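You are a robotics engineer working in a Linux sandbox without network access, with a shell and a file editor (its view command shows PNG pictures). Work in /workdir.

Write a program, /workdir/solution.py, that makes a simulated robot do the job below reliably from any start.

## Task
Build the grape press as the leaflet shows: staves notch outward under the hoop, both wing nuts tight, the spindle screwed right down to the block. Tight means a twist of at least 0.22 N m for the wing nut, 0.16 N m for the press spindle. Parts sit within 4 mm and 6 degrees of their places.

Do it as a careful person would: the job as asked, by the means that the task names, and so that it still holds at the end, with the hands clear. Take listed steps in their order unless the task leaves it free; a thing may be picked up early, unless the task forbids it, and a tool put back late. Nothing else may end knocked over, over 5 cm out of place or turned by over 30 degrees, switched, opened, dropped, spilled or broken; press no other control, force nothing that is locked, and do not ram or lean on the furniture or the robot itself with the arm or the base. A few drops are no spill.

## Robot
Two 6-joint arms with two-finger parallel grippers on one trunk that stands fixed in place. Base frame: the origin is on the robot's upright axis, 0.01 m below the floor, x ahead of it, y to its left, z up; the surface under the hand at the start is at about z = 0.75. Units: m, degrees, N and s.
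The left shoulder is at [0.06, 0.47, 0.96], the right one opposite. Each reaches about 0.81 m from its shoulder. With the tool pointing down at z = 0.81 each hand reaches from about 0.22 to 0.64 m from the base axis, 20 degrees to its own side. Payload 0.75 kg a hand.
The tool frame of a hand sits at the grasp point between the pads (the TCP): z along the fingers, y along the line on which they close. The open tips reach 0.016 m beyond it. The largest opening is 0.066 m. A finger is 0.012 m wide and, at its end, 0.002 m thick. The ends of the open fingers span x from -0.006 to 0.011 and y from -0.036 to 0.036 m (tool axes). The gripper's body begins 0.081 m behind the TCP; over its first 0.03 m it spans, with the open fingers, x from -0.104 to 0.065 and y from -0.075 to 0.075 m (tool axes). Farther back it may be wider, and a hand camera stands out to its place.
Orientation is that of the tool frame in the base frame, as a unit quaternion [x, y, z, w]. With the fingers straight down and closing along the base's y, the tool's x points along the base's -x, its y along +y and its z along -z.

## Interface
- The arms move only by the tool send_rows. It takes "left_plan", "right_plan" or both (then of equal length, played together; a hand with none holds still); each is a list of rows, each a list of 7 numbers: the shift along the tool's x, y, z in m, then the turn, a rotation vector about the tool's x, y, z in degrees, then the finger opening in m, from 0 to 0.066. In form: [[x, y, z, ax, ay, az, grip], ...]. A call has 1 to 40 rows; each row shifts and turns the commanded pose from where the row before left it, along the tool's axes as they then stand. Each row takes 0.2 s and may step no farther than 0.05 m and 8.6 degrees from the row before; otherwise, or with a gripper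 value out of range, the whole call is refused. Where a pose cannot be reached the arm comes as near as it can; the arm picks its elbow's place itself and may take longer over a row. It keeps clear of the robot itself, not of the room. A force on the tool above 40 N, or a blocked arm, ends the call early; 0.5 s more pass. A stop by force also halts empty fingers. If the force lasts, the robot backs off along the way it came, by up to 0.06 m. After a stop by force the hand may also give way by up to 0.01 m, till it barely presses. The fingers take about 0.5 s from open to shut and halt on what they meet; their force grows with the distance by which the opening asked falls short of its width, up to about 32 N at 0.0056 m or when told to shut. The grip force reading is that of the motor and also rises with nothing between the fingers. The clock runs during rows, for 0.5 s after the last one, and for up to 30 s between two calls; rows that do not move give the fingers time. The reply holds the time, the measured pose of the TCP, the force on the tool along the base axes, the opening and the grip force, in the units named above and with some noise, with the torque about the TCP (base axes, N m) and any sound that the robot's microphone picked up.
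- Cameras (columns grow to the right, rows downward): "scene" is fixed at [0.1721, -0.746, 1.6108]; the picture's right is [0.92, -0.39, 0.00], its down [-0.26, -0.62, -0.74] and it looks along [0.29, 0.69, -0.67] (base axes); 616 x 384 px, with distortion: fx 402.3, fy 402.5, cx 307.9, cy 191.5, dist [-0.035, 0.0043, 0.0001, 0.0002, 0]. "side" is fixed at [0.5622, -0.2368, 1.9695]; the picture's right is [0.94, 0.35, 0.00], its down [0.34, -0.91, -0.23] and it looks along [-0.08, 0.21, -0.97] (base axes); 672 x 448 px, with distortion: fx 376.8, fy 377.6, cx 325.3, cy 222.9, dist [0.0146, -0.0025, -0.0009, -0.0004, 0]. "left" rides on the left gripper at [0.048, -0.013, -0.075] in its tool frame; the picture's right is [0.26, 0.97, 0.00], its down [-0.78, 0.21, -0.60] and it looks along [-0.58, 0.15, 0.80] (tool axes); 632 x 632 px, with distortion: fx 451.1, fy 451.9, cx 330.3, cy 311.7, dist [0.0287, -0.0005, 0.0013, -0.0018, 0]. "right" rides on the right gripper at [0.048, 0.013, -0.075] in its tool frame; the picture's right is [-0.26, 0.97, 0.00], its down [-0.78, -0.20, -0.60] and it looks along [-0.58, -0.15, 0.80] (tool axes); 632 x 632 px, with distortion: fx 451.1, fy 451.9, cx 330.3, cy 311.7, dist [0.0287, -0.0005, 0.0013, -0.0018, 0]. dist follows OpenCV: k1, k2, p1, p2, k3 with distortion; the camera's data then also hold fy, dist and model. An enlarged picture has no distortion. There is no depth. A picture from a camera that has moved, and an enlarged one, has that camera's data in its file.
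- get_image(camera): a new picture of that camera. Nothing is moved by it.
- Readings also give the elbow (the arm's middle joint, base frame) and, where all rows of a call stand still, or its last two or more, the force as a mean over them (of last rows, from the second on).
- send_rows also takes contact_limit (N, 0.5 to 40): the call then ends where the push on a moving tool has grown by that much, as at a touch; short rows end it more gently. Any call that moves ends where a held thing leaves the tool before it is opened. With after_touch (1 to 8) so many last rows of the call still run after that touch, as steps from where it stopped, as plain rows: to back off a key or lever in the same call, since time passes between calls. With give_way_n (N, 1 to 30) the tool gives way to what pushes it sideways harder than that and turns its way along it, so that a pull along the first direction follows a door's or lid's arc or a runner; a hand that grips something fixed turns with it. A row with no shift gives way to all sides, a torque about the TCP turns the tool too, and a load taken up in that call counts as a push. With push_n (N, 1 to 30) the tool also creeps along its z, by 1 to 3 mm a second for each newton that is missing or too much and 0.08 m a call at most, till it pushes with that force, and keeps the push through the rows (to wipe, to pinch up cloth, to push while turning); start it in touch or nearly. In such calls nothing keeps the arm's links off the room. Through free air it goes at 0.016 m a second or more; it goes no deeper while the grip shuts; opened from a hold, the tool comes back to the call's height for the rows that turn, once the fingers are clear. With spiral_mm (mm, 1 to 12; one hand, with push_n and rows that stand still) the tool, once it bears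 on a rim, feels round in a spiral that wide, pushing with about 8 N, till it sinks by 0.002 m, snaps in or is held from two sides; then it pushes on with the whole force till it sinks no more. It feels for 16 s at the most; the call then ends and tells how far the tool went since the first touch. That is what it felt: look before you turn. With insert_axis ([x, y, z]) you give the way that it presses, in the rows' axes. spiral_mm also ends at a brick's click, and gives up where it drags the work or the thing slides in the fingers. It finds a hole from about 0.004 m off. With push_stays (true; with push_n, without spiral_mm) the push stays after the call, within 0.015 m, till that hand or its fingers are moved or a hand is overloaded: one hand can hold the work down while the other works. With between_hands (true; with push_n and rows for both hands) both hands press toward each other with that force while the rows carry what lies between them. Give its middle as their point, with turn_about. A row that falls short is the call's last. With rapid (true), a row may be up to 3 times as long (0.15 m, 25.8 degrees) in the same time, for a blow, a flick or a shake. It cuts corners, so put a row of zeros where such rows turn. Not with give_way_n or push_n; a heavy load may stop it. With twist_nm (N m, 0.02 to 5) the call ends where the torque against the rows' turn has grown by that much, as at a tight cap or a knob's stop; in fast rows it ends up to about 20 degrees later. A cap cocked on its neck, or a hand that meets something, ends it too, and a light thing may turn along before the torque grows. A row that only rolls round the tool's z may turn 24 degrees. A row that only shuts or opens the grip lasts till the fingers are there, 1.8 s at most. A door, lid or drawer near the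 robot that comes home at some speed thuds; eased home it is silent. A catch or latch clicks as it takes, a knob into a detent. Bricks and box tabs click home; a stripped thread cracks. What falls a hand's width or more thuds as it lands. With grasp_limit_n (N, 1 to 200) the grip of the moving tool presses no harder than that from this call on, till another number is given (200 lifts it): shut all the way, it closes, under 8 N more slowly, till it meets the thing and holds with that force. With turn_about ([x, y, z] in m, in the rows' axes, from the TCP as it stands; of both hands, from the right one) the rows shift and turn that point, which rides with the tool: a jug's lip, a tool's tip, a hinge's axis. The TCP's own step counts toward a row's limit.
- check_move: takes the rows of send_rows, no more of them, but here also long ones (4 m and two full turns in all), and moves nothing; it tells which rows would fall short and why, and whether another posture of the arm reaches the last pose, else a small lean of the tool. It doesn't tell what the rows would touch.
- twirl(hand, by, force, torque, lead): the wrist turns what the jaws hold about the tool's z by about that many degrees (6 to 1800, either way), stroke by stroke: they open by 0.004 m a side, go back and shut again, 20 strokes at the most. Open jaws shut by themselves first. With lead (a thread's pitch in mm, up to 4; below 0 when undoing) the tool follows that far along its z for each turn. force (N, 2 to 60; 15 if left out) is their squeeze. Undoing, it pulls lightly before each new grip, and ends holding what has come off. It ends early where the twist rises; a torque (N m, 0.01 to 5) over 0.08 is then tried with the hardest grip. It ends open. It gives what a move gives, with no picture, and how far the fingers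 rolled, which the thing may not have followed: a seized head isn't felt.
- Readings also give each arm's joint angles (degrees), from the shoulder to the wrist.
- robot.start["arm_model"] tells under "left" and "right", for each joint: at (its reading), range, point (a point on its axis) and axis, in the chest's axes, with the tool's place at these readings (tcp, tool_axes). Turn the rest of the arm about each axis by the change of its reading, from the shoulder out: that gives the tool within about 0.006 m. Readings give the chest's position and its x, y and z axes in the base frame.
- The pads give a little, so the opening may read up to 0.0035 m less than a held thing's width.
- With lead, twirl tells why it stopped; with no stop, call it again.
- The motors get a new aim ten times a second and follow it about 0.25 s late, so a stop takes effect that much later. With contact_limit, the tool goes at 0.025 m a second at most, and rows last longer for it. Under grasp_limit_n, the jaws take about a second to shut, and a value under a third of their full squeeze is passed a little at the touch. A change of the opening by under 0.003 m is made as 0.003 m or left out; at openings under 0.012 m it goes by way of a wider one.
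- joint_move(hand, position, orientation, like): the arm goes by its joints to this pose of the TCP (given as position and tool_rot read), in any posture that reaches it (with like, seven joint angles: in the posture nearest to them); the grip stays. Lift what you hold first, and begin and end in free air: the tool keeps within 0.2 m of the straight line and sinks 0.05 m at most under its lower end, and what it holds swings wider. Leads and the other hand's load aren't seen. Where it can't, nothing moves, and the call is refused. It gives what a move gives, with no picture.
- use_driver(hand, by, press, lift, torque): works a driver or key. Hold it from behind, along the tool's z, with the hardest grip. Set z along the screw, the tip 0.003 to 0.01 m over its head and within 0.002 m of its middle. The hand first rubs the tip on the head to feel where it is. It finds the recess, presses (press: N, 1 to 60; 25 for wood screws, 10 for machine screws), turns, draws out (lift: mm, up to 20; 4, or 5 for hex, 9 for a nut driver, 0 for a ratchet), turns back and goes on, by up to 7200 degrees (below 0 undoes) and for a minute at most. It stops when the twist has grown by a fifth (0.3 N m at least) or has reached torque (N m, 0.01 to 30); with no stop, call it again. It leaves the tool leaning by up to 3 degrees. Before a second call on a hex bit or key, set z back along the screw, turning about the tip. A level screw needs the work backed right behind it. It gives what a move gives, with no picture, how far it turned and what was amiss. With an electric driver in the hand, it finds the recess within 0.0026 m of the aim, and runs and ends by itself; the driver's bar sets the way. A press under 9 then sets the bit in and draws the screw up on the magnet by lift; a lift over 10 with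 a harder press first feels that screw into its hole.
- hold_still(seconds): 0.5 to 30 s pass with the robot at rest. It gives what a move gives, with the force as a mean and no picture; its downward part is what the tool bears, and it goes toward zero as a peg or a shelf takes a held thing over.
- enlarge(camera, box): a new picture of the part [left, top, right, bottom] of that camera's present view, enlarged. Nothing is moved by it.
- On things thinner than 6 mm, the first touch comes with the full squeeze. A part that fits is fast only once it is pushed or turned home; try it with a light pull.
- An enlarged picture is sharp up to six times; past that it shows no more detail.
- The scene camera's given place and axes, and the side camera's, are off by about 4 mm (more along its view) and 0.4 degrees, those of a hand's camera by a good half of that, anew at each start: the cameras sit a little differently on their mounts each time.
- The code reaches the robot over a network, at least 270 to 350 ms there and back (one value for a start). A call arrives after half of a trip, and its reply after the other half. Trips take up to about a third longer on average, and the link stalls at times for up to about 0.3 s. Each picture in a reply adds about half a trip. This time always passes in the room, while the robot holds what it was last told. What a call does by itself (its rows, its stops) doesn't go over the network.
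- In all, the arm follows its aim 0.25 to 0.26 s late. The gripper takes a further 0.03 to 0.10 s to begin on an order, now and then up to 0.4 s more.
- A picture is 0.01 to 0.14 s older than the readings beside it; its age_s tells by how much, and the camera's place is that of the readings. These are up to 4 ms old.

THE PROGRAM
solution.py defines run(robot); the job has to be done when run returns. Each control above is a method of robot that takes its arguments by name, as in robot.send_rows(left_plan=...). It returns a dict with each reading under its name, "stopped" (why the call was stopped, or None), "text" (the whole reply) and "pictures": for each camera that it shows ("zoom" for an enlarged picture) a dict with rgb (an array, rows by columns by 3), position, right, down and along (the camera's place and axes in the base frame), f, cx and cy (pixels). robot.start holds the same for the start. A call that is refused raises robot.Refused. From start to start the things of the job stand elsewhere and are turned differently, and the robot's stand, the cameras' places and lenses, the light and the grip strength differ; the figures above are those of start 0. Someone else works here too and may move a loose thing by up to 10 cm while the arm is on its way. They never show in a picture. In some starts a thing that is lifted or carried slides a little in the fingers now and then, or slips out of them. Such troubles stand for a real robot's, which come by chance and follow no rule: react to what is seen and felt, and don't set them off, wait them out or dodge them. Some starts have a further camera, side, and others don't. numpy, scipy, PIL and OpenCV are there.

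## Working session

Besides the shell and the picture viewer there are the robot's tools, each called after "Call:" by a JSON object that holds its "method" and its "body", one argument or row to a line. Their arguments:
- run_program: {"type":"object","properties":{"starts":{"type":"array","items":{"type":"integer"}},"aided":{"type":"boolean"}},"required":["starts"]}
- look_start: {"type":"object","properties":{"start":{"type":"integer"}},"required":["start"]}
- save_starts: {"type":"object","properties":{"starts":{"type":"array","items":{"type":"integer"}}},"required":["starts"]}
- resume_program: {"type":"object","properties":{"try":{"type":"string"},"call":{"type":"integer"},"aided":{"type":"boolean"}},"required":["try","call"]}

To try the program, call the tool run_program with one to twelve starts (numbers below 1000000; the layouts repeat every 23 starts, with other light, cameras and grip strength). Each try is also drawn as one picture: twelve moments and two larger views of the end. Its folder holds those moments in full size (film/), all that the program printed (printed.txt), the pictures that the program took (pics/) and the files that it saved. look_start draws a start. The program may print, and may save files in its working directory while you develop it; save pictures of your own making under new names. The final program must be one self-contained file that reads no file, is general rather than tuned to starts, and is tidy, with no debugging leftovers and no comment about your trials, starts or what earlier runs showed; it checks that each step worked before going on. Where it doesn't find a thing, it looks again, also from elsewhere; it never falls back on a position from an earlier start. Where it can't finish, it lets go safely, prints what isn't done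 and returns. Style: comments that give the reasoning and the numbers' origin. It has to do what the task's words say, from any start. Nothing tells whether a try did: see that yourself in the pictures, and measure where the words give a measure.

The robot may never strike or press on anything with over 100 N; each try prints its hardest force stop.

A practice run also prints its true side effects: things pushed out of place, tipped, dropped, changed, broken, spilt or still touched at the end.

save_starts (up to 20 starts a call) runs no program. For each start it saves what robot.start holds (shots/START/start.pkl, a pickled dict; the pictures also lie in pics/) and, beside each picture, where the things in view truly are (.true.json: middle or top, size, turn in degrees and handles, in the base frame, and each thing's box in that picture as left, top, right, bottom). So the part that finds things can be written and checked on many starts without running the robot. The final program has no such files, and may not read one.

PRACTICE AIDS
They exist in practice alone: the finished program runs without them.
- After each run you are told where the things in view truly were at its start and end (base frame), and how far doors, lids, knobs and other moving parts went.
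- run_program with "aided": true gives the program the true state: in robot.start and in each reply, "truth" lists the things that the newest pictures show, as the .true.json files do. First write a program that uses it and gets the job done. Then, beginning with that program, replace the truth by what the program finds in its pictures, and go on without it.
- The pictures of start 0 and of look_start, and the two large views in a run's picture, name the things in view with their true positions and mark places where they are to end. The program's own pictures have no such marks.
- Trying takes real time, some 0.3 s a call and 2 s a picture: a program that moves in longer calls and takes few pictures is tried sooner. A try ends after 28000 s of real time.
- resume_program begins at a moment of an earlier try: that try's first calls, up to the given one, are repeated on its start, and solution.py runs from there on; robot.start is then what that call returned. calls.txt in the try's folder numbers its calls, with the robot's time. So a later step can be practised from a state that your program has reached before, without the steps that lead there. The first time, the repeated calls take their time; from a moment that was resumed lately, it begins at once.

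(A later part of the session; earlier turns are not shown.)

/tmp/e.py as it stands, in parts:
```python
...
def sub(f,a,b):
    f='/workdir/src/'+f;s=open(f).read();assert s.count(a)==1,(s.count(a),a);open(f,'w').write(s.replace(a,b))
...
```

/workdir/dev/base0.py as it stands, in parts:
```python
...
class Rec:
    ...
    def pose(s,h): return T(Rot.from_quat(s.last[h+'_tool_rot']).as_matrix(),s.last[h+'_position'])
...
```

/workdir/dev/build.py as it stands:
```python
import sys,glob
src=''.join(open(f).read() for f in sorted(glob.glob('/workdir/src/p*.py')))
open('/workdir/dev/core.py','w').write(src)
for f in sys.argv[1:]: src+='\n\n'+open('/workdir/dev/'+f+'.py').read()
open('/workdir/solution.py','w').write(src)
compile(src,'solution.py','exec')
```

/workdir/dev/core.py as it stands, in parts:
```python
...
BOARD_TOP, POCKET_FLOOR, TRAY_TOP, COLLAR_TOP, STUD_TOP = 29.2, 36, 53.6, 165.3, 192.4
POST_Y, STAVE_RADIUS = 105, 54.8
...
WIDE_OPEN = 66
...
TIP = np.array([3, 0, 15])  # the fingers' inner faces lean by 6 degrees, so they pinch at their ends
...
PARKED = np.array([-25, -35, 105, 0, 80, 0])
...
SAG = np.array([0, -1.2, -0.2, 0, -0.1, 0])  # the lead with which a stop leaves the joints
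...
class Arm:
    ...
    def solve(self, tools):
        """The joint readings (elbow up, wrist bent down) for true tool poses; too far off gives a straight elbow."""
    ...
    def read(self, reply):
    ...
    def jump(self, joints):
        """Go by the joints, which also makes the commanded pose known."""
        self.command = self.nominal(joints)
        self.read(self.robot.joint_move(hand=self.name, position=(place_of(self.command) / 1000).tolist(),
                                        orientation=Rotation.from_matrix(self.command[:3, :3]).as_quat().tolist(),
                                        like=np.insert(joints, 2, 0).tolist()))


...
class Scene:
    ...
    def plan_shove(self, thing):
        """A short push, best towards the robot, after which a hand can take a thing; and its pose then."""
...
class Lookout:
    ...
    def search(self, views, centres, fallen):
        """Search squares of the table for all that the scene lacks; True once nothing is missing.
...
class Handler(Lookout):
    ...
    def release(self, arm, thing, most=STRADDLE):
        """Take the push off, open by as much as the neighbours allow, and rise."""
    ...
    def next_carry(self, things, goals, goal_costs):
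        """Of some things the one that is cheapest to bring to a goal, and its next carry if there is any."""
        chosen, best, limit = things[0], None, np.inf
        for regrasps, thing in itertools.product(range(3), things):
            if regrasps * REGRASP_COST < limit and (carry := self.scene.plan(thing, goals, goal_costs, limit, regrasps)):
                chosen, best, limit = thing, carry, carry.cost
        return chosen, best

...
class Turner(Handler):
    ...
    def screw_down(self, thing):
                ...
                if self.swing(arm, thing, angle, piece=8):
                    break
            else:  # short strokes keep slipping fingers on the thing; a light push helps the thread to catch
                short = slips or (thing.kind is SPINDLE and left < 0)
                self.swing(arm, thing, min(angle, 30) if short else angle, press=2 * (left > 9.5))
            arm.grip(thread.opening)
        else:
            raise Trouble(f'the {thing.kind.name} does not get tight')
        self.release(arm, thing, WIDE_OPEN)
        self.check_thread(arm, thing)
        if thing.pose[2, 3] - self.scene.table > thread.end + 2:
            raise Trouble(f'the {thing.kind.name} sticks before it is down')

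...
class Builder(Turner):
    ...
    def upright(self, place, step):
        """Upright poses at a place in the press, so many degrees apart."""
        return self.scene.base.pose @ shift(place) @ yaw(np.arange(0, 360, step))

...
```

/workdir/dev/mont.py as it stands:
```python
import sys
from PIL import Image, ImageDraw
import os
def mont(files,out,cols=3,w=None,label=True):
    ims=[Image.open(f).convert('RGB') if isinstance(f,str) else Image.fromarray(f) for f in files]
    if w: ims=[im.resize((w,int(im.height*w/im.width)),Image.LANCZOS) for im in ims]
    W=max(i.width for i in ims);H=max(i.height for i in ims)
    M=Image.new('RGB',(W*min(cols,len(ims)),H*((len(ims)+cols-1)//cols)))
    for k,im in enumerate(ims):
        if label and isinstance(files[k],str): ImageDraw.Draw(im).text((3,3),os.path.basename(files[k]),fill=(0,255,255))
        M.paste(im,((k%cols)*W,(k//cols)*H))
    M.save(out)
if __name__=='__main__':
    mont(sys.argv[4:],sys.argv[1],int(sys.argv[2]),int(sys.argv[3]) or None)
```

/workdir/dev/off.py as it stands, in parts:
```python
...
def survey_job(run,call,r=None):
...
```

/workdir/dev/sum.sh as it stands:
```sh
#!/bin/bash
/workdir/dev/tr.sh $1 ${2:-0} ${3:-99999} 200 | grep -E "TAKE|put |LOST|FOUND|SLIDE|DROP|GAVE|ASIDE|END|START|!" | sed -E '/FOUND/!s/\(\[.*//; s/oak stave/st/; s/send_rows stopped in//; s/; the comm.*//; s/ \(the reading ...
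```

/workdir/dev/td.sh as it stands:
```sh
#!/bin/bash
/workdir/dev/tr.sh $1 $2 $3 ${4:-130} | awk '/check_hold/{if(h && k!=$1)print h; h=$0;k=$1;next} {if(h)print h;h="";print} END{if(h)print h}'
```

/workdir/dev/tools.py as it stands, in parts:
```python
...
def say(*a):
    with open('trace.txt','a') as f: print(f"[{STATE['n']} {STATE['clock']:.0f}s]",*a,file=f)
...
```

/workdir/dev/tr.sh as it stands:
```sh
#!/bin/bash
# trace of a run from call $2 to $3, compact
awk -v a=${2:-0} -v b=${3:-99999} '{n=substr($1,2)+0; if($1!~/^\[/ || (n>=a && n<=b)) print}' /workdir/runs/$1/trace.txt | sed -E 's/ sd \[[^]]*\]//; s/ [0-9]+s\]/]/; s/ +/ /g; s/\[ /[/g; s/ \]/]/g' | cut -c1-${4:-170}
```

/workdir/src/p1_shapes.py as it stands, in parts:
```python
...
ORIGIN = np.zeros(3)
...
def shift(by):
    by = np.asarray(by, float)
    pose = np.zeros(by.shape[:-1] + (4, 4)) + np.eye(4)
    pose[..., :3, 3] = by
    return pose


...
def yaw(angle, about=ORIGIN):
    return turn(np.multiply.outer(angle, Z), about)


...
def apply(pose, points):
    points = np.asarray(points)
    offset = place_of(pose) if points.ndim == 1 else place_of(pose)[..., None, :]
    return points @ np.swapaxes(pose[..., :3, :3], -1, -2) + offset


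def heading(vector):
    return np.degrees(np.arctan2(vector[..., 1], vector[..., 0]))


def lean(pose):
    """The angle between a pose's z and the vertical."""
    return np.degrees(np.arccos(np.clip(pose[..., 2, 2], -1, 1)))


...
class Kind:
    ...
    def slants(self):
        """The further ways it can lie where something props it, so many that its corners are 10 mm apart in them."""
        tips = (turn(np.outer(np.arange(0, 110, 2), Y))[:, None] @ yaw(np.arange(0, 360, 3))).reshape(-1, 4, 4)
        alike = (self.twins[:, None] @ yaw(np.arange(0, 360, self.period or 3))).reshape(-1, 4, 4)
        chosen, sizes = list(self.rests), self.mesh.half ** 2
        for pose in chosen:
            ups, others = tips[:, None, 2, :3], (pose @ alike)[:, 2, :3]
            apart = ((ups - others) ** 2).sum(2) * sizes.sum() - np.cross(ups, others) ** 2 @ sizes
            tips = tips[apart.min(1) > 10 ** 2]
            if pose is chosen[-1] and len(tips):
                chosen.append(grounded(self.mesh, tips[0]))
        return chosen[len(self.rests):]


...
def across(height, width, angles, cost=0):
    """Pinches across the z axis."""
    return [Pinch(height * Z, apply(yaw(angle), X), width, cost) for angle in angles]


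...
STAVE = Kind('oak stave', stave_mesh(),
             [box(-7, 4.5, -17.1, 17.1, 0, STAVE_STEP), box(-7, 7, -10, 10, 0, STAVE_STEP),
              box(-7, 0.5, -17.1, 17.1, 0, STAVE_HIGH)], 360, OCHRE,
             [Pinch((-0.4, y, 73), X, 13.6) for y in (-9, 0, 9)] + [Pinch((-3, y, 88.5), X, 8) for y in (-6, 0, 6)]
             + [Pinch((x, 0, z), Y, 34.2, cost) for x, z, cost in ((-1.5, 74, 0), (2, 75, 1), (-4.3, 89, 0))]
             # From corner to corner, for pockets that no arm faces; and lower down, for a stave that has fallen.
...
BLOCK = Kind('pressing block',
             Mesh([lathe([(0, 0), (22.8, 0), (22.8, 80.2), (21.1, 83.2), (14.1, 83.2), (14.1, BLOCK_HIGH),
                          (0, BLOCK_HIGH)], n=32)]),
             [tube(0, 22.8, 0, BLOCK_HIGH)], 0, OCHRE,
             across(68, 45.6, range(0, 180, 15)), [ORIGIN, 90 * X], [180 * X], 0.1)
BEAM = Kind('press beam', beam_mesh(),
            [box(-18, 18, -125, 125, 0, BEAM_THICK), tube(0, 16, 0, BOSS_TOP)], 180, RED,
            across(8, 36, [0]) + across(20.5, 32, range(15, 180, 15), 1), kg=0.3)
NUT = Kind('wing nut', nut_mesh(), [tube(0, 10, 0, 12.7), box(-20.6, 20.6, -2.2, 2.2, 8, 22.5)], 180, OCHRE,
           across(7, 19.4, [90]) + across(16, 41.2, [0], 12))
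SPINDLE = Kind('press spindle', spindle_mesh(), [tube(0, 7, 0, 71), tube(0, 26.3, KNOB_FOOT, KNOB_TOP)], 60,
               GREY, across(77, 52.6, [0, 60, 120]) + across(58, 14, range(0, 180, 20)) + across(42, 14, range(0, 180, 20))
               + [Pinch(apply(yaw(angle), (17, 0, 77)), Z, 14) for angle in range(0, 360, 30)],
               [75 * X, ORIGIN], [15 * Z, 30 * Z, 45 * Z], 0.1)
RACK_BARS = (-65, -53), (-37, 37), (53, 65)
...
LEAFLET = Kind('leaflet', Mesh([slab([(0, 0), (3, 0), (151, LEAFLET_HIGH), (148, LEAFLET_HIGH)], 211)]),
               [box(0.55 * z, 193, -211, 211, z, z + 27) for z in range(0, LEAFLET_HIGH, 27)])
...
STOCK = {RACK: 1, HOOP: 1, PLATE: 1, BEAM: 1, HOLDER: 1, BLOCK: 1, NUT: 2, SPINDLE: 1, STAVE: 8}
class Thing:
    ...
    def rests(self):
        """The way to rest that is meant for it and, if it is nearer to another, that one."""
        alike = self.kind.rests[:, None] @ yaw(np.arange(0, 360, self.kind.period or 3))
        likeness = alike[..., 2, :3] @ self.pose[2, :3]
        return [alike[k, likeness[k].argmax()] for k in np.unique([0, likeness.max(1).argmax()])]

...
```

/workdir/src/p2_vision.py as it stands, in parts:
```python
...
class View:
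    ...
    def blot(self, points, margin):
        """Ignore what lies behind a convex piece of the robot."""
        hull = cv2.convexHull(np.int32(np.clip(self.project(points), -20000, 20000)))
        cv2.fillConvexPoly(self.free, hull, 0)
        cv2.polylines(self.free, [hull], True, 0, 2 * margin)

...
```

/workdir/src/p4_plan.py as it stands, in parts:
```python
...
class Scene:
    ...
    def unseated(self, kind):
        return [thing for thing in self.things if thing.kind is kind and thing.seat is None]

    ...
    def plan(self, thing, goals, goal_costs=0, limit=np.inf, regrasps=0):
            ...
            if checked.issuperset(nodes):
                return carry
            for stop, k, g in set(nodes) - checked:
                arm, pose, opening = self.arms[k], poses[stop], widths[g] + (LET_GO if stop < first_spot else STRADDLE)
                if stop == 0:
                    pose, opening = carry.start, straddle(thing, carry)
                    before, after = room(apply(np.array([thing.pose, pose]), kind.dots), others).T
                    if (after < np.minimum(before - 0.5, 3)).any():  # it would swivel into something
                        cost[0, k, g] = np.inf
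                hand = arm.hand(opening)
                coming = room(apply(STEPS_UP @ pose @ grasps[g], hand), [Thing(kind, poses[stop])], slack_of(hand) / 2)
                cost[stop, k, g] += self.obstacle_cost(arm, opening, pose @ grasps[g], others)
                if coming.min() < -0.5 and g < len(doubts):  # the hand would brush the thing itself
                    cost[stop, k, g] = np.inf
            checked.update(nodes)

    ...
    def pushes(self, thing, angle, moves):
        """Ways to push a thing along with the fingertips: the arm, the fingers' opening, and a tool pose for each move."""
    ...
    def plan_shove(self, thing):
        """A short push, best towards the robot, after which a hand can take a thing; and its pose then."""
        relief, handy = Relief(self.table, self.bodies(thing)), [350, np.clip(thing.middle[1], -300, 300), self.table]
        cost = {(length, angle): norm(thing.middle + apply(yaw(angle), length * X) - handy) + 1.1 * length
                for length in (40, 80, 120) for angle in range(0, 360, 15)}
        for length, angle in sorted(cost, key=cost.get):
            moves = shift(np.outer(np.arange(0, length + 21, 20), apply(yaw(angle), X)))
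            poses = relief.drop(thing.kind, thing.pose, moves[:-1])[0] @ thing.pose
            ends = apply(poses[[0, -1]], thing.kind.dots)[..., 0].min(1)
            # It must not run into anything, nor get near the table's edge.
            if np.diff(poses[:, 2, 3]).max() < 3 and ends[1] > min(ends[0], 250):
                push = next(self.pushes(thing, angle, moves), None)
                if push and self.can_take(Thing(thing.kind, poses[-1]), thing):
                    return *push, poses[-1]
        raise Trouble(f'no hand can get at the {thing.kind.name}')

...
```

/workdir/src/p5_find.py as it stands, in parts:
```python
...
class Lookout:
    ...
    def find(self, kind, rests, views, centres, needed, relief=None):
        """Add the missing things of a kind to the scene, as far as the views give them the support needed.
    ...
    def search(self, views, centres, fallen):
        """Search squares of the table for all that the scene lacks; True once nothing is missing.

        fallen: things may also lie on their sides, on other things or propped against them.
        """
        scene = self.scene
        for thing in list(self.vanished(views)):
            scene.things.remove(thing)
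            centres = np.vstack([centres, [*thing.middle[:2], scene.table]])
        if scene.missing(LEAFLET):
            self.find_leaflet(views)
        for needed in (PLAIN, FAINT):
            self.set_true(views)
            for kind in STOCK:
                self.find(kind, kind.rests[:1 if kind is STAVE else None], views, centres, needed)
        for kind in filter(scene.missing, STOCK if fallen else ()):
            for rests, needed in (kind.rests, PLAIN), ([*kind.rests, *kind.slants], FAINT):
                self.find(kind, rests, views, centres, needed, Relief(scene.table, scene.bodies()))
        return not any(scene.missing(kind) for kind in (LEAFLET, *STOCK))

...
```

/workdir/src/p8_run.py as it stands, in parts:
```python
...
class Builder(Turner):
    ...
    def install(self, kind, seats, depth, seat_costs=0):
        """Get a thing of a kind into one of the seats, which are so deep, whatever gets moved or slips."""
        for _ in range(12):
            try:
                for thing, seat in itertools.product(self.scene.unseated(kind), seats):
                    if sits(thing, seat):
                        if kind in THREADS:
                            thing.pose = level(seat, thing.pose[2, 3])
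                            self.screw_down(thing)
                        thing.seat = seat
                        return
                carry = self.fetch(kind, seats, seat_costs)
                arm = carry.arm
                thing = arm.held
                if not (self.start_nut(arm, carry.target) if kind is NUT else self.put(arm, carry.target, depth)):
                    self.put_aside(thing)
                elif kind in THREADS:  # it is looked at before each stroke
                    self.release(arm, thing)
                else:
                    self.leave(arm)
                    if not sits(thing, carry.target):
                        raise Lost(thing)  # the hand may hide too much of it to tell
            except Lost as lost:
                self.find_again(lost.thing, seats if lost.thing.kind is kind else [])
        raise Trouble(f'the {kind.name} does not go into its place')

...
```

View /tmp/m.png

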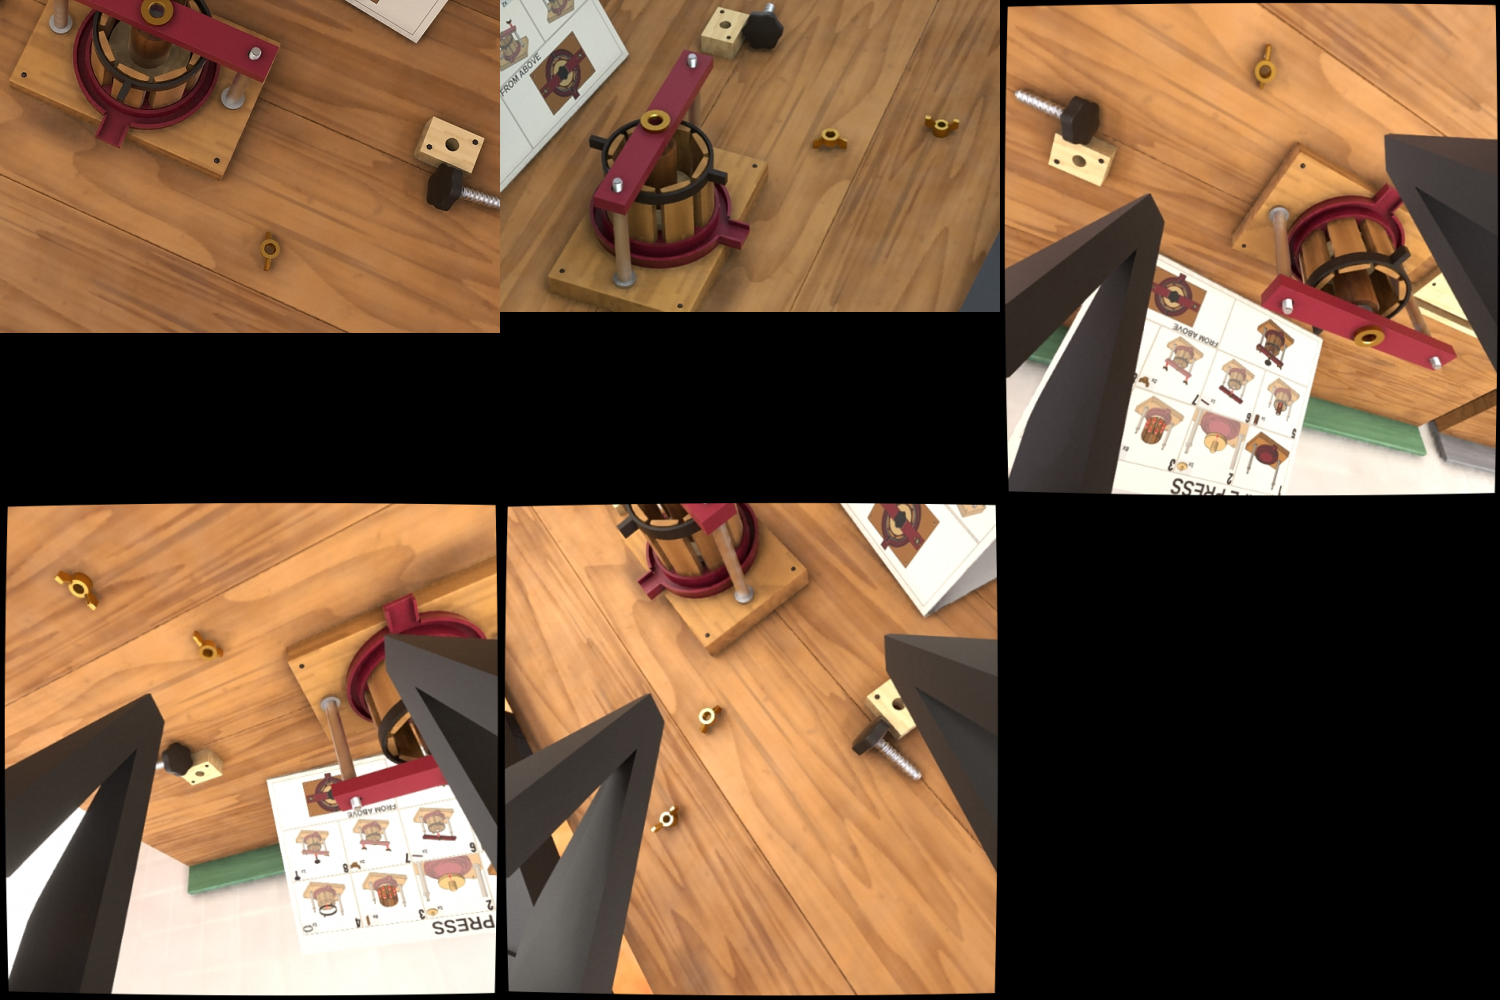

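```bash
cd /workdir && cat /tmp/e.py; cp -r src /tmp/src_c10; cat > /tmp/a.py <<'E'
exec(open('/tmp/e.py').read())
sub('p1_shapes.py',"across(20.5, 32, range(15, 180, 15), 1), kg=0.3)","across(20.5, 32, range(15, 180, 15), 3), kg=0.3)")
sub('p1_shapes.py',"across(7, 19.4, [90]) + across(16, 41.2, [0], 12))","across(7, 19.4, [90]) + across(16, 41.2, [0], 12), [ORIGIN, 123 * X, 180 * X])")
sub('p1_shapes.py',"[75 * X, ORIGIN], [15 * Z","[75 * X, ORIGIN, 180 * X], [15 * Z")
sub('p1_shapes.py','''"""The way to rest that is meant for it and, if it is nearer to another, that one."""''','''"""Ways to rest that lead from its kind's first one to the one that it is nearest to."""''')
sub('p1_shapes.py',"for k in np.unique([0, likeness.max(1).argmax()])]","for k in np.unique(np.minimum([0, 1, 9], likeness.max(1).argmax()))]")
sub('p5_find.py',"""                self.find(kind, kind.rests[:1 if kind is STAVE else None], views, centres, needed)
        for kind in filter(scene.missing, STOCK if fallen else ()):
""","""                self.find(kind, kind.rests[:2 if kind in (BLOCK, SPINDLE) else 1], views, centres, needed)
        for kind in filter(scene.missing, STOCK if fallen else ()):
            for view, leaflet in itertools.product(views, scene.unseated(LEAFLET)):  # its drawings would mislead
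                view.blot(apply(leaflet.pose, LEAFLET.mesh.corners), 1)
""")
sub('p2_vision.py','"""Ignore what lies behind a convex piece of the robot."""','"""Ignore the part of the picture that some points span."""')
sub('p4_plan.py',"""                        cost[0, k, g] = np.inf
                hand =""","""                        cost[0, k, g] = np.inf
                elif kind is SPINDLE and stop < first_spot:
                    opening = WIDE_OPEN  # to rise past its knob
                hand =""")
sub('p8_run.py',"                    self.release(arm, thing)\n","                    self.release(arm, thing, WIDE_OPEN)\n")
sub('p4_plan.py',"""        relief, handy = Relief""","""        if thing.kind is BEAM and abs(lean(thing.pose) - 90) < 30:  # pushed near its top edge, it falls flat
            angle = heading(-thing.pose[:3, 2])
            for push in self.pushes(thing, angle, shift(apply(yaw(angle), [(0, 0, 22), (20, 0, 24), (50, 0, 26)]))):
                return *push, thing.pose
        relief, handy = Relief""")
E
python3 /tmp/a.py; ls runs/043_start21/ck_* runs/043_start19/ck_* runs/043_start23/ck_* runs/043_start16/ck_* | tr '\n' ' ' | sed 's/runs.043_start//g'; cat dev/b.sh; sed -n 1,200p dev/tools.py | grep -n "def restore" -A12
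```

```text
import sys;sys.path.insert(0,'/workdir/dev')
def sub(f,a,b):
    f='/workdir/src/'+f;s=open(f).read();assert s.count(a)==1,(s.count(a),a);open(f,'w').write(s.replace(a,b))
def between(f,a,b,new):
    f='/workdir/src/'+f;s=open(f).read();assert s.count(a)==1,(s.count(a),a);i=s.index(a);j=s.index(b,i);open(f,'w').write(s[:i]+new+s[j:])
16/ck_100.pkl 16/ck_132.pkl 16/ck_169.pkl 16/ck_214.pkl 16/ck_252.pkl 16/ck_289.pkl 16/ck_350.pkl 16/ck_424.pkl 16/ck_468.pkl 16/ck_532.pkl 16/ck_601.pkl 16/ck_646.pkl 16/ck_713.pkl 16/ck_742.pkl 16/ck_824.pkl 16/ck_886.pkl 19/ck_100.pkl 19/ck_1032.pkl 19/ck_140.pkl 19/ck_177.pkl 19/ck_219.pkl 19/ck_282.pkl 19/ck_321.pkl 19/ck_387.pkl 19/ck_426.pkl 19/ck_487.pkl 19/ck_583.pkl 19/ck_669.pkl 19/ck_785.pkl 19/ck_843.pkl 19/ck_977.pkl 21/ck_100.pkl 21/ck_135.pkl 21/ck_201.pkl 21/ck_237.pkl 21/ck_301.pkl 21/ck_363.pkl 21/ck_444.pkl 21/ck_485.pkl 21/ck_526.pkl 21/ck_601.pkl 21/ck_687.pkl 21/ck_783.pkl 23/ck_131.pkl 23/ck_181.pkl 23/ck_279.pkl 23/ck_346.pkl 23/ck_417.pkl 23/ck_461.pkl 23/ck_561.pkl 23/ck_626.pkl 23/ck_723.pkl 23/ck_792.pkl 23/ck_892.pkl 23/ck_99.pkl #!/bin/bash
# dev build; args are python lines appended
cd /workdir; python3 dev/build.py tools x1 && for l in "$@"; do echo "$l" >> solution.py; done
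49:def restore(job,path):
50-    d=pickle.load(open(path,'rb'));T=[];K={k.name:k for k in globals().values() if isinstance(k,Kind)}
51-    for t in d['things']:
52-        th=Thing(K[t['kind']],t['pose']);th.__dict__.update({**t,'kind':K[t['kind']]});T.append(th)
53-    job.scene=Scene(job.arms,T[0]);job.scene.things=T;job.__dict__.update(d['job'])
54-    for a,x in zip(job.arms,d['arms']):
55-        now=a.joints;a.__dict__.update({**x,'held':None if x['held'] is None else T[x['held']]});say('resume diff',now-a.joints);a.joints=now
56-    STATE['n']=int(path.split('_')[-1][:-4])
57-def guarded(f):
58-    def run(robot):
59-        try: f(Rec(robot))
60-        except Exception: say(traceback.format_exc());print(traceback.format_exc()[-600:])
61-        finally: pickle.dump(LOG,open('log.pkl','wb'));say('END',f'real {time.time()-T0:.0f} cpu {time.process_time():.0f}')
```

```bash
cd /workdir && python3 - <<'E'
s=open('dev/tools.py').read()
s=s.replace("say('resume diff',now-a.joints);a.joints=now\n","say('resume diff',now-a.joints);far=abs(now-a.joints).max()>2;a.joints=now\n        if far: a.jump(now+SAG)\n")
open('dev/tools.py','w').write(s)
E
python3 dev/build.py; cat > /tmp/a.py <<'E'
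from off import *
job,V,truth,pts=survey_job('043_start19',868);before=list(job.scene.things);t0=time.time()
print(job.search(V,pts,True),time.time()-t0);B=inv(job.scene.base.pose)
for t in job.scene.things:
    if t not in before:
        print(t.kind.name,apply(B,t.middle),lean(t.pose))
        for a in job.arms: a.joints=PARKED*1.;a.held=None
        G=job.upright([0,-POST_Y,STUD_TOP-2],10)
        for i in range(3):
            _,c=job.next_carry([t],G,0)
            if not c: print('none');break
            print(c.cost,c.arm.name,c.width,lean(c.target),c.final,time.time()-t0);t.pose=c.target
            if c.final: break
E
cat > /tmp/b.py <<'E'
from off import *
for run,call,p in (('043_start21',811,0),('043_start23',944,0)):
    job,V,truth,pts=survey_job(run,call);before=list(job.scene.things);t0=time.time()
    print(job.search(V,pts,True),time.time()-t0);B=inv(job.scene.base.pose)
    t=job.scene.unseated(BEAM)[0]
    for a in job.arms: a.joints=PARKED*1.;a.held=None
    try:
        r=job.scene.plan_shove(t);print(r[0].name,r[1],apply(B@r[2],TIP),r[0].solve(r[2]),B@t.pose)
    except Trouble as e: print(e,B@t.pose)
E
(dev/py /tmp/a.py > /tmp/o1 2>&1 & dev/py /tmp/b.py > /tmp/o2 2>&1; wait); cat /tmp/o1 /tmp/o2
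```

```text
Still running in the background as job /tmp/bash_jobs.1000/cc1a3d621f06 (pid 18885).
```

```bash
cat /tmp/o1 /tmp/o2; ps aux | grep "/tmp/[ab].py" | head
```

```text
True 7.742643594741821
wing nut [-136.58 -207.54   11.34] 179.7317565208596
60.28682091092246 right 41.2 123.00000000000001 False 9.47086787223816
38.62734693877551 right 41.2 0.0 True 9.871416330337524
agent    18893  0.0  0.1   5260  4172 ?        S    10:01   0:00 /bin/bash dev/py /tmp/b.py
```

```bash
cd /workdir && pkill -f /tmp/b.py; cat > /tmp/a.py <<'E'
exec(open('/tmp/e.py').read())
sub('p1_shapes.py',"3), kg=0.3)","3), [ORIGIN, 90 * Y], kg=0.3)")
sub('p1_shapes.py',"tips = tips[apart.min(1) > 10 ** 2]","tips = tips[apart.min(1) > max(10, self.mesh.radius / 5) ** 2]")
sub('p1_shapes.py',"so many that its corners are 10 mm apart in them.","with its corners 10 mm or 11 degrees apart in them.")
E
python3 /tmp/a.py; python3 dev/build.py; cat > /tmp/a.py <<'E'
from off import *
for k in STOCK:
    if k.pinches: print(k.name,len(k.slants),end='; ')
E
dev/py /tmp/a.py; timeout 400 dev/py -u /tmp/b.py
```

```text
iron hoop 93; pressing plate 9; press beam 56; pressing block 6; wing nut 16; press spindle 7; oak stave 40; True 12.536818265914917
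right 20 [[ 134.13 -194.7    28.52]
 [ 119.85 -180.7    30.52]
 [  98.44 -159.69   32.52]] [[ 28.    54.06  60.17 -19.32  41.8   43.13]
 [ 29.99  52.53  62.82 -20.92  41.44  46.34]
 [ 33.06  50.72  66.05 -23.19  41.28  51.08]] [[   0.01    0.7     0.71  102.62]
 [  -0.01    0.71   -0.7  -163.76]
 [  -1.     -0.      0.01   17.38]
 [   0.      0.      0.      1.  ]]
True 8.221241235733032
right 20 [[ 148.18 -382.36   29.55]
 [ 128.53 -386.07   31.55]
 [  99.05 -391.65   33.55]] [[ 6.22 53.3  61.6   2.37 43.81 -7.52]
 [ 6.18 48.99 69.85  2.52 39.87 -7.75]
 [ 6.11 43.43 80.55  2.78 34.73 -8.13]] [[   0.01   -0.19    0.98  116.58]
 [   0.01    0.98    0.19 -388.42]
 [  -1.      0.01    0.01   18.4 ]
 [   0.      0.      0.      1.  ]]
```

```bash
cd /workdir && dev/b.sh "HASTY=False" "SKIP=True" && python3 -c "import ast;ast.parse(open('solution.py').read())" && du -sh runs && df -h /workdir | tail -1
```

```text
8.2G	runs
/dev/vda        252G   11G   71G  13% /
```

Call:
{"method": "run_program", "body": {
  "starts": [24,27,28,29,31,32,35],
  "aided": true
}}

```text
start 24: the program ran to its end; ended at 2968 s after 1339 calls; force stops 0; side effects: none; picture: runs/044_start24/film.png
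truly, at the start (base frame, m): oak stave middle [0.326, 0.436, 0.786], turned -163.0 degrees; oak stave middle [0.276, 0.226, 0.786], turned -103.0 degrees; oak stave middle [0.365, 0.233, 0.786], turned 142.0 degrees; oak stave middle [0.452, 0.187, 0.786], turned -168.0 degrees; oak stave middle [0.461, 0.479, 0.786], turned -45.0 degrees; oak stave middle [0.571, 0.313, 0.786], turned -179.0 degrees; oak stave middle [0.572, 0.248, 0.786], turned -179.0 degrees; oak stave middle [0.573, 0.183, 0.786], turned -179.0 degrees; iron hoop middle [0.707, 0.293, 0.746], turned -30.0 degrees; pressing plate middle [0.462, -0.225, 0.759], turned 104.0 degrees; pressing block middle [0.626, -0.189, 0.781], turned -120.0 degrees; press beam middle [0.709, -0.311, 0.75], turned 92.0 degrees; wing nut middle [0.555, -0.256, 0.75], turned 44.0 degrees; wing nut middle [0.404, -0.383, 0.75], turned -72.0 degrees; press spindle middle [0.563, -0.331, 0.756], turned 27.0 degrees
truly, at the end (base frame, m): oak stave middle [0.531, 0.025, 0.822], turned 91.0 degrees; oak stave middle [0.533, -0.085, 0.822], turned -90.0 degrees; oak stave middle [0.494, -0.07, 0.822], turned -134.0 degrees; oak stave middle [0.493, 0.008, 0.822], turned 136.0 degrees; oak stave middle [0.571, -0.068, 0.822], turned -44.0 degrees; oak stave middle [0.569, 0.01, 0.822], turned 46.0 degrees; oak stave middle [0.477, -0.031, 0.822], turned -179.0 degrees; oak stave middle [0.585, -0.029, 0.822], turned 2.0 degrees; iron hoop middle [0.533, -0.03, 0.863], turned -89.0 degrees; pressing plate middle [0.532, -0.028, 0.813], turned -30.0 degrees; pressing block middle [0.532, -0.027, 0.847], turned -128.0 degrees; press beam middle [0.533, -0.029, 0.915], turned 91.0 degrees; wing nut middle [0.53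, 0.075, 0.931], turned 172.0 degrees; wing nut middle [0.533, -0.135, 0.931], turned -112.0 degrees; press spindle middle [0.533, -0.029, 0.931], turned -38.0 degrees
lost oak stave 148
lost oak stave 285
lost oak stave 547
lost press spindle 768
The press is built.

start 27: the program ran to its end; ended at 2875 s after 1294 calls; force stops 0; side effects: none; picture: runs/044_start27/film.png
truly, at the start (base frame, m): oak stave middle [0.393, 0.49, 0.785], turned -125.0 degrees; oak stave middle [0.264, 0.288, 0.785], turned -38.0 degrees; oak stave middle [0.395, 0.267, 0.785], turned 4.0 degrees; oak stave middle [0.344, 0.152, 0.785], turned 119.0 degrees; oak stave middle [0.515, 0.506, 0.785], turned -103.0 degrees; oak stave middle [0.558, 0.343, 0.785], turned 177.0 degrees; oak stave middle [0.555, 0.278, 0.785], turned 177.0 degrees; oak stave middle [0.589, 0.186, 0.785], turned -74.0 degrees; iron hoop middle [0.682, 0.32, 0.745], turned -4.0 degrees; pressing plate middle [0.356, -0.467, 0.758], turned 170.0 degrees; pressing block middle [0.529, -0.178, 0.78], turned -175.0 degrees; press beam middle [0.702, -0.369, 0.749], turned -37.0 degrees; wing nut middle [0.357, -0.203, 0.749], turned 14.0 degrees; wing nut middle [0.457, -0.419, 0.749], turned -139.0 degrees; press spindle middle [0.484, -0.275, 0.755], turned -138.0 degrees; leaflet middle [0.734, -0.017, 0.871], turned -90.0 degrees
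truly, at the end (base frame, m): oak stave middle [0.46, 0.043, 0.821], turned 132.0 degrees; oak stave middle [0.534, -0.038, 0.821], turned -48.0 degrees; oak stave middle [0.494, -0.052, 0.821], turned -93.0 degrees; oak stave middle [0.499, 0.057, 0.821], turned 87.0 degrees; oak stave middle [0.552, 0.0, 0.821], turned -4.0 degrees; oak stave middle [0.537, 0.04, 0.821], turned 43.0 degrees; oak stave middle [0.444, 0.005, 0.822], turned 177.0 degrees; oak stave middle [0.456, -0.034, 0.821], turned -138.0 degrees; iron hoop middle [0.499, 0.002, 0.862], turned 87.0 degrees; pressing plate middle [0.498, 0.005, 0.812], turned 107.0 degrees; pressing block middle [0.498, 0.006, 0.846], turned 131.0 degrees; press beam middle [0.497, 0.004, 0.914], turned 87.0 degrees; wing nut middle [0.502, 0.108, 0.93], turned 161.0 degrees; wing nut middle [0.492, -0.102, 0.93], turned -119.0 degrees; press spindle middle [0.497, 0.004, 0.931], turned -92.0 degrees
lost oak stave 504
The press is built.

start 28: the program ran to its end; ended at 2927 s after 1341 calls; force stops 5, the hardest at 40 N; side effects: none; picture: runs/044_start28/film.png
truly, at the start (base frame, m): oak stave middle [0.367, 0.458, 0.787], turned -58.0 degrees; oak stave middle [0.38, 0.334, 0.787], turned -149.0 degrees; oak stave middle [0.415, 0.368, 0.787], turned -174.0 degrees; oak stave middle [0.443, 0.25, 0.787], turned -3.0 degrees; oak stave middle [0.55, 0.543, 0.787], turned -33.0 degrees; oak stave middle [0.498, 0.443, 0.787], turned -174.0 degrees; oak stave middle [0.505, 0.378, 0.787], turned -174.0 degrees; oak stave middle [0.512, 0.314, 0.787], turned -174.0 degrees; iron hoop middle [0.604, 0.369, 0.746], turned 4.0 degrees; pressing plate middle [0.367, -0.197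, 0.76], turned -122.0 degrees; pressing block middle [0.471, -0.127, 0.782], turned 112.0 degrees; press beam middle [0.718, -0.266, 0.75], turned 102.0 degrees; wing nut middle [0.501, -0.259, 0.751], turned 79.0 degrees; wing nut middle [0.405, -0.368, 0.751], turned -159.0 degrees; press spindle middle [0.606, -0.197, 0.757], turned 149.0 degrees
truly, at the end (base frame, m): oak stave middle [0.534, 0.063, 0.823], turned -38.0 degrees; oak stave middle [0.437, 0.091, 0.823], turned -173.0 degrees; oak stave middle [0.546, 0.103, 0.823], turned 7.0 degrees; oak stave middle [0.485, 0.152, 0.823], turned 96.0 degrees; oak stave middle [0.498, 0.043, 0.823], turned -83.0 degrees; oak stave middle [0.457, 0.055, 0.823], turned -129.0 degrees; oak stave middle [0.449, 0.131, 0.823], turned 141.0 degrees; oak stave middle [0.526, 0.141, 0.823], turned 52.0 degrees; iron hoop middle [0.493, 0.096, 0.864], turned 96.0 degrees; pressing plate middle [0.492, 0.099, 0.814], turned 122.0 degrees; pressing block middle [0.492, 0.098, 0.848], turned 66.0 degrees; press beam middle [0.492, 0.097, 0.915], turned -84.0 degrees; wing nut middle [0.503, -0.007, 0.932], turned 85.0 degrees; wing nut middle [0.479, 0.202, 0.932], turned -34.0 degrees; press spindle middle [0.492, 0.097, 0.932], turned 170.0 degrees
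lost press beam 593
lost press beam 623
lost press beam 655
lost press beam 685
lost wing nut 933
The press is built.

start 29: the program ran to its end; ended at 1179 s after 767 calls; force stops 0; side effects: bpress hoop is still touched; picture: runs/044_start29/film.png
truly, at the start (base frame, m): oak stave middle [0.565, 0.461, 0.784], turned 142.0 degrees; oak stave middle [0.534, 0.35, 0.784], turned 173.0 degrees; oak stave middle [0.46, 0.227, 0.784], turned -103.0 degrees; oak stave middle [0.36, 0.279, 0.784], turned -77.0 degrees; oak stave middle [0.696, 0.428, 0.784], turned 88.0 degrees; oak stave middle [0.623, 0.339, 0.784], turned 173.0 degrees; oak stave middle [0.615, 0.275, 0.784], turned 173.0 degrees; oak stave middle [0.608, 0.21, 0.784], turned 173.0 degrees; iron hoop middle [0.731, 0.258, 0.744], turned -22.0 degrees; pressing plate middle [0.478, -0.26, 0.757], turned 88.0 degrees; pressing block middle [0.395, -0.146, 0.779], turned 119.0 degrees; press beam middle [0.408, -0.508, 0.748], turned 153.0 degrees; wing nut middle [0.504, -0.182, 0.748], turned -22.0 degrees; wing nut middle [0.365, -0.237, 0.748], turned 8.0 degrees; press spindle middle [0.585, -0.308, 0.754], turned -74.0 degrees
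truly, at the end (base frame, m): oak stave middle [0.58, 0.038, 0.82], turned 38.0 degrees; oak stave middle [0.532, -0.048, 0.82], turned -97.0 degrees; oak stave middle [0.592, -0.002, 0.82], turned -8.0 degrees; oak stave middle [0.57, -0.038, 0.82], turned -52.0 degrees; oak stave middle [0.544, 0.06, 0.82], turned 83.0 degrees; oak stave middle [0.496, -0.029, 0.82], turned -141.0 degrees; oak stave middle [0.483, 0.011, 0.82], turned 173.0 degrees; oak stave middle [0.504, 0.048, 0.82], turned 129.0 degrees; iron hoop middle [0.537, 0.008, 0.866], turned 83.0 degrees; pressing plate middle [0.538, 0.005, 0.811], turned 3.0 degrees; pressing block middle [0.395, -0.146, 0.779], turned 119.0 degrees; press beam middle [0.408, -0.508, 0.748], turned 153.0 degrees; wing nut middle [0.504, -0.182, 0.748], turned -22.0 degrees; wing nut middle [0.365, -0.237, 0.748], turned 8.0 degrees; press spindle middle [0.585, -0.308, 0.754], turned -74.0 degrees; leaflet middle [0.777, -0.108, 0.869], turned -95.0 degrees
lost oak stave 470
gave up 767 no hand can carry the iron hoop from where it is
Stopped: no hand can carry the iron hoop from where it is. Not done: the hoop, the block, the beam, the wing nuts, the spindle.
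The hands are not clear: no hand can carry the iron hoop from where it is.

start 31: the program ran to its end; ended at 2772 s after 1314 calls; force stops 0; side effects: none; picture: runs/044_start31/film.png
truly, at the start (base frame, m): oak stave middle [0.429, 0.303, 0.784], turned -175.0 degrees; oak stave middle [0.458, 0.253, 0.784], turned -179.0 degrees; oak stave middle [0.293, 0.098, 0.784], turned 29.0 degrees; oak stave middle [0.411, 0.098, 0.784], turned -119.0 degrees; oak stave middle [0.596, 0.341, 0.784], turned -177.0 degrees; oak stave middle [0.548, 0.255, 0.784], turned -179.0 degrees; oak stave middle [0.549, 0.19, 0.784], turned -179.0 degrees; oak stave middle [0.627, 0.102, 0.784], turned -71.0 degrees; iron hoop middle [0.659, 0.215, 0.744], turned 1.0 degrees; pressing plate middle [0.251, -0.416, 0.757], turned 116.0 degrees; pressing block middle [0.426, -0.313, 0.779], turned -88.0 degrees; press beam middle [0.69, -0.339, 0.748], turned -95.0 degrees; wing nut middle [0.379, -0.435, 0.748], turned 113.0 degrees; wing nut middle [0.442, -0.486, 0.748], turned 31.0 degrees; press spindle middle [0.597, -0.374, 0.754], turned 89.0 degrees
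truly, at the end (base frame, m): oak stave middle [0.564, -0.087, 0.82], turned 2.0 degrees; oak stave middle [0.549, -0.126, 0.82], turned -44.0 degrees; oak stave middle [0.511, -0.143, 0.82], turned -89.0 degrees; oak stave middle [0.455, -0.089, 0.82], turned -179.0 degrees; oak stave middle [0.472, -0.128, 0.82], turned -134.0 degrees; oak stave middle [0.548, -0.048, 0.82], turned 47.0 degrees; oak stave middle [0.47, -0.05, 0.82], turned 136.0 degrees; oak stave middle [0.509, -0.033, 0.82], turned 90.0 degrees; iron hoop middle [0.51, -0.088, 0.861], turned -89.0 degrees; pressing plate middle [0.51, -0.088, 0.811], turned -1.0 degrees; pressing block middle [0.511, -0.087, 0.845], turned -34.0 degrees; press beam middle [0.51, -0.087, 0.913], turned -89.0 degrees; wing nut middle [0.512, -0.193, 0.929], turned -113.0 degrees; wing nut middle [0.508, 0.017, 0.929], turned 51.0 degrees; press spindle middle [0.51, -0.087, 0.929], turned -179.0 degrees
lost oak stave 654
The press is built.

start 32: the program ran to its end; ended at 2732 s after 1238 calls; force stops 0; side effects: none; picture: runs/044_start32/film.png
truly, at the start (base frame, m): oak stave middle [0.45, 0.428, 0.788], turned -70.0 degrees; oak stave middle [0.45, 0.325, 0.788], turned -176.0 degrees; oak stave middle [0.323, 0.195, 0.788], turned 117.0 degrees; oak stave middle [0.327, 0.09, 0.788], turned -102.0 degrees; oak stave middle [0.575, 0.451, 0.788], turned -11.0 degrees; oak stave middle [0.54, 0.331, 0.788], turned -176.0 degrees; oak stave middle [0.544, 0.266, 0.788], turned -176.0 degrees; oak stave middle [0.548, 0.201, 0.788], turned -176.0 degrees; iron hoop middle [0.667, 0.342, 0.747], turned 96.0 degrees; pressing plate middle [0.349, -0.121, 0.761], turned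 -97.0 degrees; pressing block middle [0.618, -0.254, 0.783], turned 16.0 degrees; press beam middle [0.766, -0.377, 0.751], turned 24.0 degrees; wing nut middle [0.446, -0.207, 0.752], turned -132.0 degrees; wing nut middle [0.397, -0.326, 0.752], turned -60.0 degrees; press spindle middle [0.493, -0.31, 0.758], turned 174.0 degrees
truly, at the end (base frame, m): oak stave middle [0.557, -0.051, 0.824], turned -41.0 degrees; oak stave middle [0.513, 0.041, 0.824], turned 93.0 degrees; oak stave middle [0.552, 0.027, 0.824], turned 49.0 degrees; oak stave middle [0.52, -0.069, 0.824], turned -87.0 degrees; oak stave middle [0.571, -0.01, 0.824], turned 5.0 degrees; oak stave middle [0.461, -0.018, 0.824], turned -176.0 degrees; oak stave middle [0.476, 0.021, 0.824], turned 139.0 degrees; oak stave middle [0.48, -0.055, 0.824], turned -131.0 degrees; iron hoop middle [0.517, -0.015, 0.865], turned 93.0 degrees; pressing plate middle [0.518, -0.013, 0.815], turned -77.0 degrees; pressing block middle [0.518, -0.013, 0.849], turned -5.0 degrees; press beam middle [0.516, -0.013, 0.916], turned 94.0 degrees; wing nut middle [0.51, 0.091, 0.933], turned -6.0 degrees; wing nut middle [0.523, -0.119, 0.933], turned -111.0 degrees; press spindle middle [0.516, -0.013, 0.933], turned -36.0 degrees
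lost iron hoop 538
The press is built.

start 35: the program ran to its end; ended at 2911 s after 1327 calls; force stops 0; side effects: none; picture: runs/044_start35/film.png
truly, at the start (base frame, m): oak stave middle [0.329, 0.242, 0.787], turned 89.0 degrees; oak stave middle [0.43, 0.295, 0.787], turned -110.0 degrees; oak stave middle [0.294, 0.102, 0.787], turned -93.0 degrees; oak stave middle [0.49, 0.125, 0.787], turned 179.0 degrees; oak stave middle [0.555, 0.4, 0.787], turned -156.0 degrees; oak stave middle [0.582, 0.253, 0.787], turned 179.0 degrees; oak stave middle [0.581, 0.188, 0.787], turned 179.0 degrees; oak stave middle [0.448, 0.091, 0.787], turned 159.0 degrees; iron hoop middle [0.719, 0.242, 0.746], turned -9.0 degrees; pressing plate middle [0.505, -0.338, 0.76], turned 81.0 degrees; pressing block middle [0.655, -0.247, 0.782], turned 63.0 degrees; press beam middle [0.636, -0.487, 0.75], turned -83.0 degrees; wing nut middle [0.377, -0.321, 0.751], turned 99.0 degrees; wing nut middle [0.317, -0.35, 0.751], turned -6.0 degrees; press spindle middle [0.53, -0.448, 0.756], turned 106.0 degrees
truly, at the end (base frame, m): oak stave middle [0.571, -0.05, 0.823], turned 45.0 degrees; oak stave middle [0.494, -0.049, 0.823], turned 134.0 degrees; oak stave middle [0.476, -0.088, 0.823], turned 178.0 degrees; oak stave middle [0.492, -0.127, 0.823], turned -136.0 degrees; oak stave middle [0.569, -0.128, 0.823], turned -47.0 degrees; oak stave middle [0.586, -0.089, 0.823], turned -2.0 degrees; oak stave middle [0.531, -0.143, 0.823], turned -91.0 degrees; oak stave middle [0.532, -0.033, 0.823], turned 89.0 degrees; iron hoop middle [0.533, -0.089, 0.863], turned -91.0 degrees; pressing plate middle [0.531, -0.087, 0.814], turned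 122.0 degrees; pressing block middle [0.531, -0.086, 0.848], turned 61.0 degrees; press beam middle [0.531, -0.088, 0.915], turned -91.0 degrees; wing nut middle [0.529, -0.194, 0.932], turned -128.0 degrees; wing nut middle [0.533, 0.016, 0.932], turned -127.0 degrees; press spindle middle [0.531, -0.088, 0.932], turned -170.0 degrees
lost pressing plate 136
The press is built.
```

```bash
cd /workdir; dev/sum.sh 044_start29 540 770; dev/td.sh 044_start29 600 770 | grep -v "settle" | cut -c1-110 | awk 'NR<42'
```

```text
[558] iron hoop left 7.8 swivel 0 [73. 0. 7.] tilt 30 cost 0.3 final True at [-219.2 -24.7 0.4 0.3 50.9] 
[767] put False 200
[767] ASIDE iron hoop
[767] GAVE UP no hand can carry the iron hoop from where it is
[767] ASIDE iron hoop
[767] ASIDE iron hoop
[767] END real 1407 cpu 237
[602] check_hold sup 0.57 n 589 [1.4 -0.7 1. -1. 3.9 0.9]
[605] lower [0.2 1.4 0.8 0. 0.2 -0.2]
[609] check_hold sup 0.60 n 573 [1.8 0.9 1.9 0.4 4.5 -1.]
[618] lower [0.1 1.3 -3.8 -0.1 0.1 0.1]
[619] lower [-3.1 1.7 9.9 0.4 1.1 0.2]
[620] lower [-3.4 1.8 9.8 0.6 1.2 0.2]
[621] lower [-3.2 2.2 9.6 0.3 1.3 -0.1]
[624] check_hold sup 0.69 n 567 [-2.1 0.1 -4.4 -2.8 5.1 0.6]
[624] misfit [2.9 8. 0.5 0.7]
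[628] check_hold sup 0.63 n 590 [2.2 0.6 2.1 -0.5 1.9 0.4]
[633] lower [-0.6 -0.5 -1.3 -0.1 -0.1 0.1]
[638] check_hold sup 0.57 n 583 [-1.4 -0.1 -3. -1.5 7.1 0.4]
[647] lower [0.2 1.4 -3.2 -0.1 0. -0.1]
[648] lower [-2.7 3.8 10. 0.2 1. -0.4]
[649] lower [-3. 3.8 10.1 0.3 1.2 -0.3]
[650] lower [-3.1 4.2 9.4 0.1 1.2 -0.6]
[653] check_hold sup 0.64 n 554 [0.1 0.6 -1.1 -2.7 2.2 0.8]
[653] misfit [3.5 7.6 1.6 0.4]
[660] check_hold sup 0.60 n 626 [6.6 1.4 7.8 1.6 -2.7 -0.1]
[664] lower [0.4 2. -3. -0.5 0.1 -0.6]
[665] lower [-2.5 1.8 11.4 0. 1.2 -0.4]
[666] lower [-2.9 1.8 11.1 -0.2 1.4 -0.5]
[667] lower [-3.2 2.6 10.9 -0.3 1.4 -0.7]
[670] check_hold sup 0.65 n 602 [-3.5 -0.5 -4.9 -1.9 4.1 0.1]
[670] misfit [3.4 9.9 1. 0.1]
[674] check_hold sup 0.62 n 599 [4.8 0.7 4.9 1.3 -1. -0.3]
[682] lower [-0.8 -0.6 -2.7 -0.4 0. -0.1]
[683] lower [-2.7 2.2 11.3 0.6 1.3 0.]
[684] lower [-2.7 2.7 10.9 0.1 1.2 -0.4]
[685] lower [-3.3 2.9 10.5 -0.2 1.2 -0.4]
[688] check_hold sup 0.68 n 566 [-2.3 -0.5 -1.9 -1. 2.5 0.3]
[688] misfit [4.7 8.9 0.7 0.2]
[692] check_hold sup 0.62 n 599 [2. -0. 1.9 0.2 4. 0.3]
[697] lower [-0.5 1.9 0.5 -0.3 0.3 -0.6]
[701] check_hold sup 0.60 n 593 [3.9 0.3 1.9 0.8 3.3 -1.]
[710] lower [0.5 0.4 -2.8 -0.3 -0.3 -0.4]
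[711] lower [-1.5 1.2 10.3 0.2 1. -0.1]
[712] lower [-1.7 1.1 10. 0.2 1. -0.1]
[713] lower [-1.6 1.9 9.5 0.1 1. -0.4]
[716] check_hold sup 0.64 n 593 [-6.6 0.2 -8.1 -4.7 5.9 1.7]
[716] misfit [1.1 12.3 6.7 1.8]
```

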